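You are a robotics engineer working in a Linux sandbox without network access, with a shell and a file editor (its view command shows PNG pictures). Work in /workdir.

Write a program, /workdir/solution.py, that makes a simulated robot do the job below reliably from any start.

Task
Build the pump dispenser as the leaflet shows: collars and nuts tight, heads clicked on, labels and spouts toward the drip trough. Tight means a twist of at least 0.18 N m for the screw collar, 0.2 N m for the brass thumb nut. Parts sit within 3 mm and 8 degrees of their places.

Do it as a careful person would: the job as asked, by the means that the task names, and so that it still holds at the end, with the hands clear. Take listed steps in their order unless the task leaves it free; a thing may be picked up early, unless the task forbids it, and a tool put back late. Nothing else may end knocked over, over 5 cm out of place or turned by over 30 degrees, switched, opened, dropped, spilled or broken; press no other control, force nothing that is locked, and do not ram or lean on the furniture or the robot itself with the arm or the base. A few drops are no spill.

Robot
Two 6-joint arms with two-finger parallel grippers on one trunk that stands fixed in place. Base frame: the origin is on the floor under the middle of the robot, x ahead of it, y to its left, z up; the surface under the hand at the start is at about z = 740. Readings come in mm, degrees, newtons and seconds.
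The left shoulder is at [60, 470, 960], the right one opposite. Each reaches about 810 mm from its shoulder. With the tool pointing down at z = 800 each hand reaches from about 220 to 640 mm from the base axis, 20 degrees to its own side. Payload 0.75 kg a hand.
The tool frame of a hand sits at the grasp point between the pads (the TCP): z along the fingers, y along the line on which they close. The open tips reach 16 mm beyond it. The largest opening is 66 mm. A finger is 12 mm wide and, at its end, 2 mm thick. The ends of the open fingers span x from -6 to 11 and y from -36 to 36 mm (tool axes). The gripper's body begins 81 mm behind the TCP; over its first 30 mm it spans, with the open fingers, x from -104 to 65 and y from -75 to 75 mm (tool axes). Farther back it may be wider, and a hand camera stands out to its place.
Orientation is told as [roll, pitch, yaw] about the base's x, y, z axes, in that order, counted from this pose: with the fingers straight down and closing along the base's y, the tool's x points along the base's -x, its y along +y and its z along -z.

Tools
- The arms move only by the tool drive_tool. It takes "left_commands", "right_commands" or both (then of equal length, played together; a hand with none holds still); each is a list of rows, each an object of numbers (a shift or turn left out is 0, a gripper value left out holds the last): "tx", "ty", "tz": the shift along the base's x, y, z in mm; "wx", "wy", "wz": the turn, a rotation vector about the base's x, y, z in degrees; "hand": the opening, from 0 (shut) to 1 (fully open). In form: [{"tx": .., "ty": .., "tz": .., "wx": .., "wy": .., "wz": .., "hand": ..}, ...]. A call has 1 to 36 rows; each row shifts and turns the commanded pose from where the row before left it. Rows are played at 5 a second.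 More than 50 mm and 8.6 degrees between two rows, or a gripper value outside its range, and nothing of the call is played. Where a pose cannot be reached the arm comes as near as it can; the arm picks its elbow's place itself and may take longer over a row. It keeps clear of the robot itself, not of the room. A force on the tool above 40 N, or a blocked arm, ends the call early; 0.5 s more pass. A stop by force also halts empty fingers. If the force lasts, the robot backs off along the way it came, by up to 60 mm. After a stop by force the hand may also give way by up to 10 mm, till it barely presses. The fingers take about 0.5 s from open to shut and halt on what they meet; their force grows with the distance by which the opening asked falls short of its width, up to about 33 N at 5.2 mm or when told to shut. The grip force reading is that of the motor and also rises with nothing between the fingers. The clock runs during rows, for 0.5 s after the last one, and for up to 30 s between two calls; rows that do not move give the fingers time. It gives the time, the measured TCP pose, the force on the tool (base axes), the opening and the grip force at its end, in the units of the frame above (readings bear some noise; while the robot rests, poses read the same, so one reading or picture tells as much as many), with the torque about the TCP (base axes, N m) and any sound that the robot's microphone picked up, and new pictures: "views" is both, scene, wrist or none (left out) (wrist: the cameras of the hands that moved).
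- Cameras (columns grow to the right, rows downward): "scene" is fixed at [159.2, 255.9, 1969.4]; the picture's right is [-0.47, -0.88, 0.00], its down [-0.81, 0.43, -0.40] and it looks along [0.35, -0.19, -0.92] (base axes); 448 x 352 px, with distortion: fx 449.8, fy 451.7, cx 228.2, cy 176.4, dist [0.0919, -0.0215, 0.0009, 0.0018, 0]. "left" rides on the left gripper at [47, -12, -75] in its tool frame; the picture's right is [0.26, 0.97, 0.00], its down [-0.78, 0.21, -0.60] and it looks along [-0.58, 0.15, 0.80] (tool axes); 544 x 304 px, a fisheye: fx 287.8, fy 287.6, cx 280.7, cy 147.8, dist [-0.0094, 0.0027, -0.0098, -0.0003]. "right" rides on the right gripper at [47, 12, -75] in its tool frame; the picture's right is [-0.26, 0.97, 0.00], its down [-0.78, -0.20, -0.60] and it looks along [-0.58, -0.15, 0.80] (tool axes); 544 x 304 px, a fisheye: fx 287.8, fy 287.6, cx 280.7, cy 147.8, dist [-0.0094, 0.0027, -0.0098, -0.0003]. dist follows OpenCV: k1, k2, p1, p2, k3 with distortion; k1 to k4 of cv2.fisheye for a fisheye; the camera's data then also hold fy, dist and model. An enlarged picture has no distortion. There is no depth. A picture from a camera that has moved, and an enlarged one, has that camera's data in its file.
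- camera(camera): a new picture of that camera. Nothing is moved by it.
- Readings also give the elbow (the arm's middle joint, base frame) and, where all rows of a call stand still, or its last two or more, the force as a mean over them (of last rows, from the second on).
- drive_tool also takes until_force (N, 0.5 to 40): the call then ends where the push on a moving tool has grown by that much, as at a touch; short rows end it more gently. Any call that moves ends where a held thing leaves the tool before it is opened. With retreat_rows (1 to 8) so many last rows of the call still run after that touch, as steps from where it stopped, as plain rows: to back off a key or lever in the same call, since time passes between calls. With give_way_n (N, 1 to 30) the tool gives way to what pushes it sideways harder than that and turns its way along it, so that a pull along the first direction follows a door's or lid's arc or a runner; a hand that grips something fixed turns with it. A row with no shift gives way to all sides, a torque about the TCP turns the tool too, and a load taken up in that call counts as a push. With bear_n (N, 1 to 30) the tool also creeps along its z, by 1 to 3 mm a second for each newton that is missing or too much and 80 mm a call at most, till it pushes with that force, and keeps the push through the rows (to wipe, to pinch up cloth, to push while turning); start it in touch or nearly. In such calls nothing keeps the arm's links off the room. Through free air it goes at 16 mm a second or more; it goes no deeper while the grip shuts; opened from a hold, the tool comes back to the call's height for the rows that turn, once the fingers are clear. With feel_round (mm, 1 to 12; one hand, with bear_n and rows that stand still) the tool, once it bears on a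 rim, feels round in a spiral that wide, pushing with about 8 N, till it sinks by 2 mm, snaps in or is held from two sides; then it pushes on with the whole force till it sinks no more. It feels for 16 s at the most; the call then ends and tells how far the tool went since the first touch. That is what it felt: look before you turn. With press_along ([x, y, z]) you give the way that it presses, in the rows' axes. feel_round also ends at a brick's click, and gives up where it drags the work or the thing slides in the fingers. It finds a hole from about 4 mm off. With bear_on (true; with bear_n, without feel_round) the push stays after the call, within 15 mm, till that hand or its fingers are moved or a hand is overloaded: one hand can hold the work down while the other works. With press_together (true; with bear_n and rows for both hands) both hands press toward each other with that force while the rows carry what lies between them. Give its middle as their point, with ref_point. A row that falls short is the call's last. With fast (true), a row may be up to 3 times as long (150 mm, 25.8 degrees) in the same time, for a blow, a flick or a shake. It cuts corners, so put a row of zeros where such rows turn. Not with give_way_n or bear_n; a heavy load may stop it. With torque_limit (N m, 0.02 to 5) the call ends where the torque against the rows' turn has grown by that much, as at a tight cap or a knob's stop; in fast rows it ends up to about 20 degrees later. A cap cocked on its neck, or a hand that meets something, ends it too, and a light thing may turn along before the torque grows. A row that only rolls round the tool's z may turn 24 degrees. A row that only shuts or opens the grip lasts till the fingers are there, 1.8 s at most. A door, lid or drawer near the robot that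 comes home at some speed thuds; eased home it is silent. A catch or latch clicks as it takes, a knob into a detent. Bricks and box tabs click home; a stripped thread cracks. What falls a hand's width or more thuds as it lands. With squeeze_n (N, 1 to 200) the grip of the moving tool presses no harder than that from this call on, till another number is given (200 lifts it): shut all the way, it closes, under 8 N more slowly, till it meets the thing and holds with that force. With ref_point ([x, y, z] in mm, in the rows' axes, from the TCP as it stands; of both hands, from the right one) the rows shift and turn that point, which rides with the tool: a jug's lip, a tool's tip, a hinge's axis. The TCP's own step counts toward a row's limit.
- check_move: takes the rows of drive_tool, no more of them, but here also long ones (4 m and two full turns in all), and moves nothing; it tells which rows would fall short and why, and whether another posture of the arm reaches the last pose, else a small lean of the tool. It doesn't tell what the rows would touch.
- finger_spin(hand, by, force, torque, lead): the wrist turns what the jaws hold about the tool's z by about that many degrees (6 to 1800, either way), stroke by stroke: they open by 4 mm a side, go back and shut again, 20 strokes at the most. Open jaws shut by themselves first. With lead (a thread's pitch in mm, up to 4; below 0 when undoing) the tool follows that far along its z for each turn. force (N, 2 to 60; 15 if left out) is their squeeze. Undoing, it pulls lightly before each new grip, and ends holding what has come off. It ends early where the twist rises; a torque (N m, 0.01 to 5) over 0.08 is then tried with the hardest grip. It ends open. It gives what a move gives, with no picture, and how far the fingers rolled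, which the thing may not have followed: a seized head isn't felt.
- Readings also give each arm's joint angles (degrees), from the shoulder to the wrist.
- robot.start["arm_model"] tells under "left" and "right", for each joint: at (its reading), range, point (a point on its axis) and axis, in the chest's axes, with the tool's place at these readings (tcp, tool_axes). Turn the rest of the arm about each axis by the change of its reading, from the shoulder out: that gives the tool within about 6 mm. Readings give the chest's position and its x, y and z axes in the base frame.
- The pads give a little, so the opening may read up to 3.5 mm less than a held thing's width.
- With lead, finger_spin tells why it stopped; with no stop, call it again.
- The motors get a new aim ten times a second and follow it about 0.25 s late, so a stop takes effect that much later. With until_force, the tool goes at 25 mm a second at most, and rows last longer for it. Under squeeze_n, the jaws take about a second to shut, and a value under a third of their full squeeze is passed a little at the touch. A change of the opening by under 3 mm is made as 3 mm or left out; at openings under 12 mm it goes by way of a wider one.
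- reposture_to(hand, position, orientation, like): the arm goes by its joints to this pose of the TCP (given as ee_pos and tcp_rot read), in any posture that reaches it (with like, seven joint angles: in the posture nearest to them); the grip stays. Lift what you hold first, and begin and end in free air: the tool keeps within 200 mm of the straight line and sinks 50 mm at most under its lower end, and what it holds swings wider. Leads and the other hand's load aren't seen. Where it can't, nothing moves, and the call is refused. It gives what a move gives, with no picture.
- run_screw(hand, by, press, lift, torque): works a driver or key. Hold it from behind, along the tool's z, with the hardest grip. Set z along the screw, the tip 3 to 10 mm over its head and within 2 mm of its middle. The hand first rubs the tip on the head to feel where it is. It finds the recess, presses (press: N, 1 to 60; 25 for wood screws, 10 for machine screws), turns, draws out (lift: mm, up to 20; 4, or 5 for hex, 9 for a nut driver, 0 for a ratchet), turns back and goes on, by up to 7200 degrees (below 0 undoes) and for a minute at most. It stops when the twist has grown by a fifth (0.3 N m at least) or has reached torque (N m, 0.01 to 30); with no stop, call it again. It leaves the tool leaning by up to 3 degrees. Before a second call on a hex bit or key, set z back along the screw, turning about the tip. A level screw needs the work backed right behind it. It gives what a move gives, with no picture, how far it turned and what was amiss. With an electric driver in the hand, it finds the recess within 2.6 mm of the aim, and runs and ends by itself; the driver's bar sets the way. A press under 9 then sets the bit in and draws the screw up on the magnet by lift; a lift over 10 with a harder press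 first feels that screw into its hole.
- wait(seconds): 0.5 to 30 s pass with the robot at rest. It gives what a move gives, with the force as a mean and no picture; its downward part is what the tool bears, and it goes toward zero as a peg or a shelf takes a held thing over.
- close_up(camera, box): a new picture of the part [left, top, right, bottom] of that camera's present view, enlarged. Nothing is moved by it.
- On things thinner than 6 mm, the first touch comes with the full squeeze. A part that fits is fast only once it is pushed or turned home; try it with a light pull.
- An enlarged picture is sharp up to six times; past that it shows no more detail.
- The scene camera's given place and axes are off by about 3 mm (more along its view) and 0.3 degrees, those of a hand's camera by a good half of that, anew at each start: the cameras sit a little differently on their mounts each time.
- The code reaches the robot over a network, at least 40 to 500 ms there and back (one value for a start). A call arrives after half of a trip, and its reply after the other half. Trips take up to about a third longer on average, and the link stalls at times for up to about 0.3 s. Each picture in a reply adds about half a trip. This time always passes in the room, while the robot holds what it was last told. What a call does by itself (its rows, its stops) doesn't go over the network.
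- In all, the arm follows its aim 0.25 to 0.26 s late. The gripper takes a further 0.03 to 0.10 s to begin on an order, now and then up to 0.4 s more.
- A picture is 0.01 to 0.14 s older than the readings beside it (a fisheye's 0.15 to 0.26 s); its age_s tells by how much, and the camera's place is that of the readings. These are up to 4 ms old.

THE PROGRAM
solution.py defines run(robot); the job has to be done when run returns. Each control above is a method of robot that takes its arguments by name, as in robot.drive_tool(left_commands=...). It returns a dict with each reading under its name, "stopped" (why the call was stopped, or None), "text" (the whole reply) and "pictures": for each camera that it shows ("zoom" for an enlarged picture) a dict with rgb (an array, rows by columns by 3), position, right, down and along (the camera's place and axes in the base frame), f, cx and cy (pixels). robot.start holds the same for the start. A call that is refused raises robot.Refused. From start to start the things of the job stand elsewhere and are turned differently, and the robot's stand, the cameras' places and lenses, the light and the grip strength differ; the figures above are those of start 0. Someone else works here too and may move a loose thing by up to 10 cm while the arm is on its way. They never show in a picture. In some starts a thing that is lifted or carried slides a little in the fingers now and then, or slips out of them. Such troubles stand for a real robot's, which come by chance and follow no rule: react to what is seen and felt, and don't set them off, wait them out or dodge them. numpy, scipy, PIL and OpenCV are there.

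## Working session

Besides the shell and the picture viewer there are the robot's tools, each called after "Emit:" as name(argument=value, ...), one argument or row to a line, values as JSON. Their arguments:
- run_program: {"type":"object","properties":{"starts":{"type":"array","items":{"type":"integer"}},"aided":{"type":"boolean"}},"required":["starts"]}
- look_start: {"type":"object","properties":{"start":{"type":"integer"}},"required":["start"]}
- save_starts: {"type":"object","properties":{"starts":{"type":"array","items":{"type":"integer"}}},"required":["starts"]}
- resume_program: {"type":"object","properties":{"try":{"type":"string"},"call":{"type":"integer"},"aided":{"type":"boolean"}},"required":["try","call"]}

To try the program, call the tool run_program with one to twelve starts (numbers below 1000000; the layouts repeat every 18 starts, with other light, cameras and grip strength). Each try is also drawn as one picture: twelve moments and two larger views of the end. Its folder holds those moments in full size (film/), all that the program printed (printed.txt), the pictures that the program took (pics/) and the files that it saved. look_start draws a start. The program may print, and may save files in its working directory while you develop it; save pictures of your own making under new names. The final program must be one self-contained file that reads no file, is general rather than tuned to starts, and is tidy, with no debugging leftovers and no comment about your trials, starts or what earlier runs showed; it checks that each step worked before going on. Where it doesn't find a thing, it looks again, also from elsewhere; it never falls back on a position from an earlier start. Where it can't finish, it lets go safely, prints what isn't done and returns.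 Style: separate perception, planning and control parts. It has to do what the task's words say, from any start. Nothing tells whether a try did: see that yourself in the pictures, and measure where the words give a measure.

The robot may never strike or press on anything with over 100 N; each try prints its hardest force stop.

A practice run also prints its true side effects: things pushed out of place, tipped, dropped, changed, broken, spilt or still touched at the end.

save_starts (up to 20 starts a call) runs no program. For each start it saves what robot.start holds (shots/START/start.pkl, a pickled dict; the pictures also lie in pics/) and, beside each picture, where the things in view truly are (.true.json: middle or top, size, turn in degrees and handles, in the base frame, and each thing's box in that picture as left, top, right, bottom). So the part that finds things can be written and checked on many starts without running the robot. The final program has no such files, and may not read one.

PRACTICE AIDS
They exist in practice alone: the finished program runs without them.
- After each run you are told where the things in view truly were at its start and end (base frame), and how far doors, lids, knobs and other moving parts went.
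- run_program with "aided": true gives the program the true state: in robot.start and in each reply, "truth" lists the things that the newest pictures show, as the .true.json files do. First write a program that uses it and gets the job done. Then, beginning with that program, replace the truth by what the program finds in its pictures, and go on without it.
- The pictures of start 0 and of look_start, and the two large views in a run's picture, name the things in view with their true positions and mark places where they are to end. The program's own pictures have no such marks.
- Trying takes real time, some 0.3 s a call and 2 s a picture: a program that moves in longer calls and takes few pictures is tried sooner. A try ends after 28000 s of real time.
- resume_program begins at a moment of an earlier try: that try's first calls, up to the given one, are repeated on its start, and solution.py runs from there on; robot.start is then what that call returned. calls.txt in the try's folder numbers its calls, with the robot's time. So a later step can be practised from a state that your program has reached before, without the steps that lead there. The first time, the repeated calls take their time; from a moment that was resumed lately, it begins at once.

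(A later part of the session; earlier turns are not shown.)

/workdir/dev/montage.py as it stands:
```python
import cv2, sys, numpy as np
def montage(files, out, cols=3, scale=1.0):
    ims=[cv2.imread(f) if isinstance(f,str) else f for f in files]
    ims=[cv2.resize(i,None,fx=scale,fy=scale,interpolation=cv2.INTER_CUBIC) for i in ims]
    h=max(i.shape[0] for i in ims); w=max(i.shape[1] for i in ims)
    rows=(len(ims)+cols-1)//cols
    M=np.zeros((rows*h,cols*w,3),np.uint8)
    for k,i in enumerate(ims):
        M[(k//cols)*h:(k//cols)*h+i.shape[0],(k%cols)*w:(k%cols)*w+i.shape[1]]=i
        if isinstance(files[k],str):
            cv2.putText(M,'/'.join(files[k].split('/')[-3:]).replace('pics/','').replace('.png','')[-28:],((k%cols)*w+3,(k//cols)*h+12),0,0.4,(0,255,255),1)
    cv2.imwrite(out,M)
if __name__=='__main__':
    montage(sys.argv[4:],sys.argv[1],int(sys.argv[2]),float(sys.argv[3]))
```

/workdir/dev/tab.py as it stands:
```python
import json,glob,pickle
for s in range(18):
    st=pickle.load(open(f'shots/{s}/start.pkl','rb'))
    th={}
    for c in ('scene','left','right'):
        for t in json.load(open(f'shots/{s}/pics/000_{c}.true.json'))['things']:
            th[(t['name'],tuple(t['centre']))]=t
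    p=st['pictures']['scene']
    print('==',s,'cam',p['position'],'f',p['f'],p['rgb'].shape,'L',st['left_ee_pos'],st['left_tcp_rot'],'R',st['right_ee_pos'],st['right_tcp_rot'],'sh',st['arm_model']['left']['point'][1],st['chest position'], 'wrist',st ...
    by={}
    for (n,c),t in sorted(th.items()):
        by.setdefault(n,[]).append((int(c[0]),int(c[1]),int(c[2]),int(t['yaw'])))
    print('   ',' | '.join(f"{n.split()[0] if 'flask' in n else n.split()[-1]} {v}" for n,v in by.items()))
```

Emit:
run_program(
  starts=[0],
  aided=true,
)

```text
start 0: the program ran to its end; ended at 1 s after 11 calls; force stops 0; side effects: none; picture: runs/002_start0/film.png
truly, at the start (base frame, mm): dispenser stand middle [573.0, 53.0, 812.0], turned -85.0 degrees; drip trough middle [405.0, 40.0, 749.0], turned -104.0 degrees; shampoo flask middle [511.0, 243.0, 793.0], turned -111.0 degrees; dip tube middle [670.0, 391.0, 821.0], turned -85.0 degrees; conditioner flask middle [437.0, 247.0, 793.0], turned -67.0 degrees; dip tube middle [674.0, 331.0, 821.0], turned -85.0 degrees; body wash flask middle [589.0, 296.0, 793.0], turned -93.0 degrees; dip tube middle [679.0, 271.0, 821.0], turned -85.0 degrees; locking bar middle [641.0, -311.0, 762.0], turned -94.0 degrees; screw collar middle [396.0, -146.0, 748.0], turned -64.0 degrees; pump head middle [541.0, -118.0, 751.0], turned -113.0 degrees; screw collar middle [433.0, -206.0, 748.0], turned -99.0 degrees; pump head middle [510.0, -194.0, 751.0], turned -115.0 degrees; screw collar middle [327.0, -158.0, 748.0], turned -59.0 degrees; pump head middle [423.0, -276.0, 751.0], turned -108.0 degrees; brass thumb nut middle [358.0, -360.0, 747.0], turned -124.0 degrees
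truly, at the end (base frame, mm): dispenser stand middle [573.0, 53.0, 812.0], turned -85.0 degrees; drip trough middle [405.0, 40.0, 749.0], turned -104.0 degrees; shampoo flask middle [511.0, 243.0, 793.0], turned -111.0 degrees; dip tube middle [670.0, 391.0, 821.0], turned -85.0 degrees; conditioner flask middle [437.0, 247.0, 793.0], turned -67.0 degrees; dip tube middle [674.0, 331.0, 821.0], turned -85.0 degrees; body wash flask middle [589.0, 296.0, 793.0], turned -93.0 degrees; dip tube middle [679.0, 271.0, 821.0], turned -85.0 degrees; locking bar middle [641.0, -311.0, 762.0], turned -94.0 degrees; screw collar middle [396.0, -146.0, 748.0], turned -64.0 degrees; pump head middle [541.0, -118.0, 751.0], turned -113.0 degrees; screw collar middle [433.0, -206.0, 748.0], turned -99.0 degrees; pump head middle [510.0, -194.0, 751.0], turned -115.0 degrees; screw collar middle [327.0, -158.0, 748.0], turned -59.0 degrees; pump head middle [423.0, -276.0, 751.0], turned -108.0 degrees; brass thumb nut middle [358.0, -360.0, 747.0], turned -124.0 degrees
1871, -0.9174]), 'f': 2155.1, 'cx': 144.1, 'cy': 762.2, 'age_s': 0.052, 'rgb': (352, 448, 3)}
[150, 95, 230, 165] None {'position': array([ 159.2,  255.9, 1969.4]), 'right': array([-0.4702, -0.8826,  0.    ]), 'down': array([-0.8097,  0.4314, -0.3979]), 'along': array([ 0.3511, -0.1871, -0.9174]), 'f': 2279.4, 'cx': 417.2, 'cy': 409.6, 'age_s': 0.065, 'rgb': (352, 448, 3)}
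[215, 70, 300, 145] None {'position': array([ 159.2,  255.9, 1969.4]), 'right': array([-0.4702, -0.8826,  0.    ]), 'down': array([-0.8097,  0.4314, -0.3979]), 'along': array([ 0.3511, -0.1871, -0.9174]), 'f': 2129.6, 'cx': 85.8, 'cy': 499.4, 'age_s': 0.088, 'rgb': (352, 448, 3)}
[170, 150, 275, 245] None {'position': array([ 159.2,  255.9, 1969.4]), 'right': array([-0.4702, -0.8826,  0.    ]), 'down': array([-0.8097,  0.4314, -0.3979]), 'along': array([ 0.3511, -0.1871, -0.9174]), 'f': 1677.7, 'cx': 245.3, 'cy': 97.9, 'age_s': 0.055, 'rgb': (352, 448, 3)}
[80, 178, 160, 245] None {'position': array([ 159.2,  255.9, 1969.4]), 'right': array([-0.4702, -0.8826,  0.    ]), 'down': array([-0.8097,  0.4314, -0.3979]), 'along': array([ 0.3511, -0.1871, -0.9174]), 'f': 2381.0, 'cx': 792.9, 'cy': -8.2, 'age_s': 0.068, 'rgb': (352, 448, 3)}
[120, 205, 205, 290] None {'position': array([ 159.2,  255.9, 1969.4]), 'right': array([-0.4702, -0.8826,  0.    ]), 'down': array([-0.8097,  0.4314, -0.3979]), 'along': array([ 0.3511, -0.1871, -0.9174]), 'f': 1882.2, 'cx': 497.7, 'cy': -118.4, 'age_s': 0.091, 'rgb': (352, 448, 3)}
[265, 105, 360, 200] None {'position': array([ 159.2,  255.9, 1969.4]), 'right': array([-0.4702, -0.8826,  0.    ]), 'down': array([-0.8097,  0.4314, -0.3979]), 'along': array([ 0.3511, -0.1871, -0.9174]), 'f': 1677.7, 'cx': -88.0, 'cy': 264.4, 'age_s': 0.104, 'rgb': (352, 448, 3)}
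[210, 225, 295, 275] None {'position': array([ 159.2,  255.9, 1969.4]), 'right': array([-0.4702, -0.8826,  0.    ]), 'down': array([-0.8097,  0.4314, -0.3979]), 'along': array([ 0.3511, -0.1871, -0.9174]), 'f': 2379.6, 'cx': 96.1, 'cy': -210.2, 'age_s': 0.07, 'rgb': (352, 448, 3)}
[295, 190, 345, 255] None {'position': array([ 159.2,  255.9, 1969.4]), 'right': array([-0.4702, -0.8826,  0.    ]), 'down': array([-0.8097,  0.4314, -0.3979]), 'along': array([ 0.3511, -0.1871, -0.9174]), 'f': 2461.1, 'cx': -275.0, 'cy': -73.8, 'age_s': 0.093, 'rgb': (352, 448, 3)}
dict_keys(['stopped', 'text', '5.47 times; it has an f, cx and cy of its own', 'truth', 'pictures'])
5.47 times; it has an f, cx and cy of its own
```

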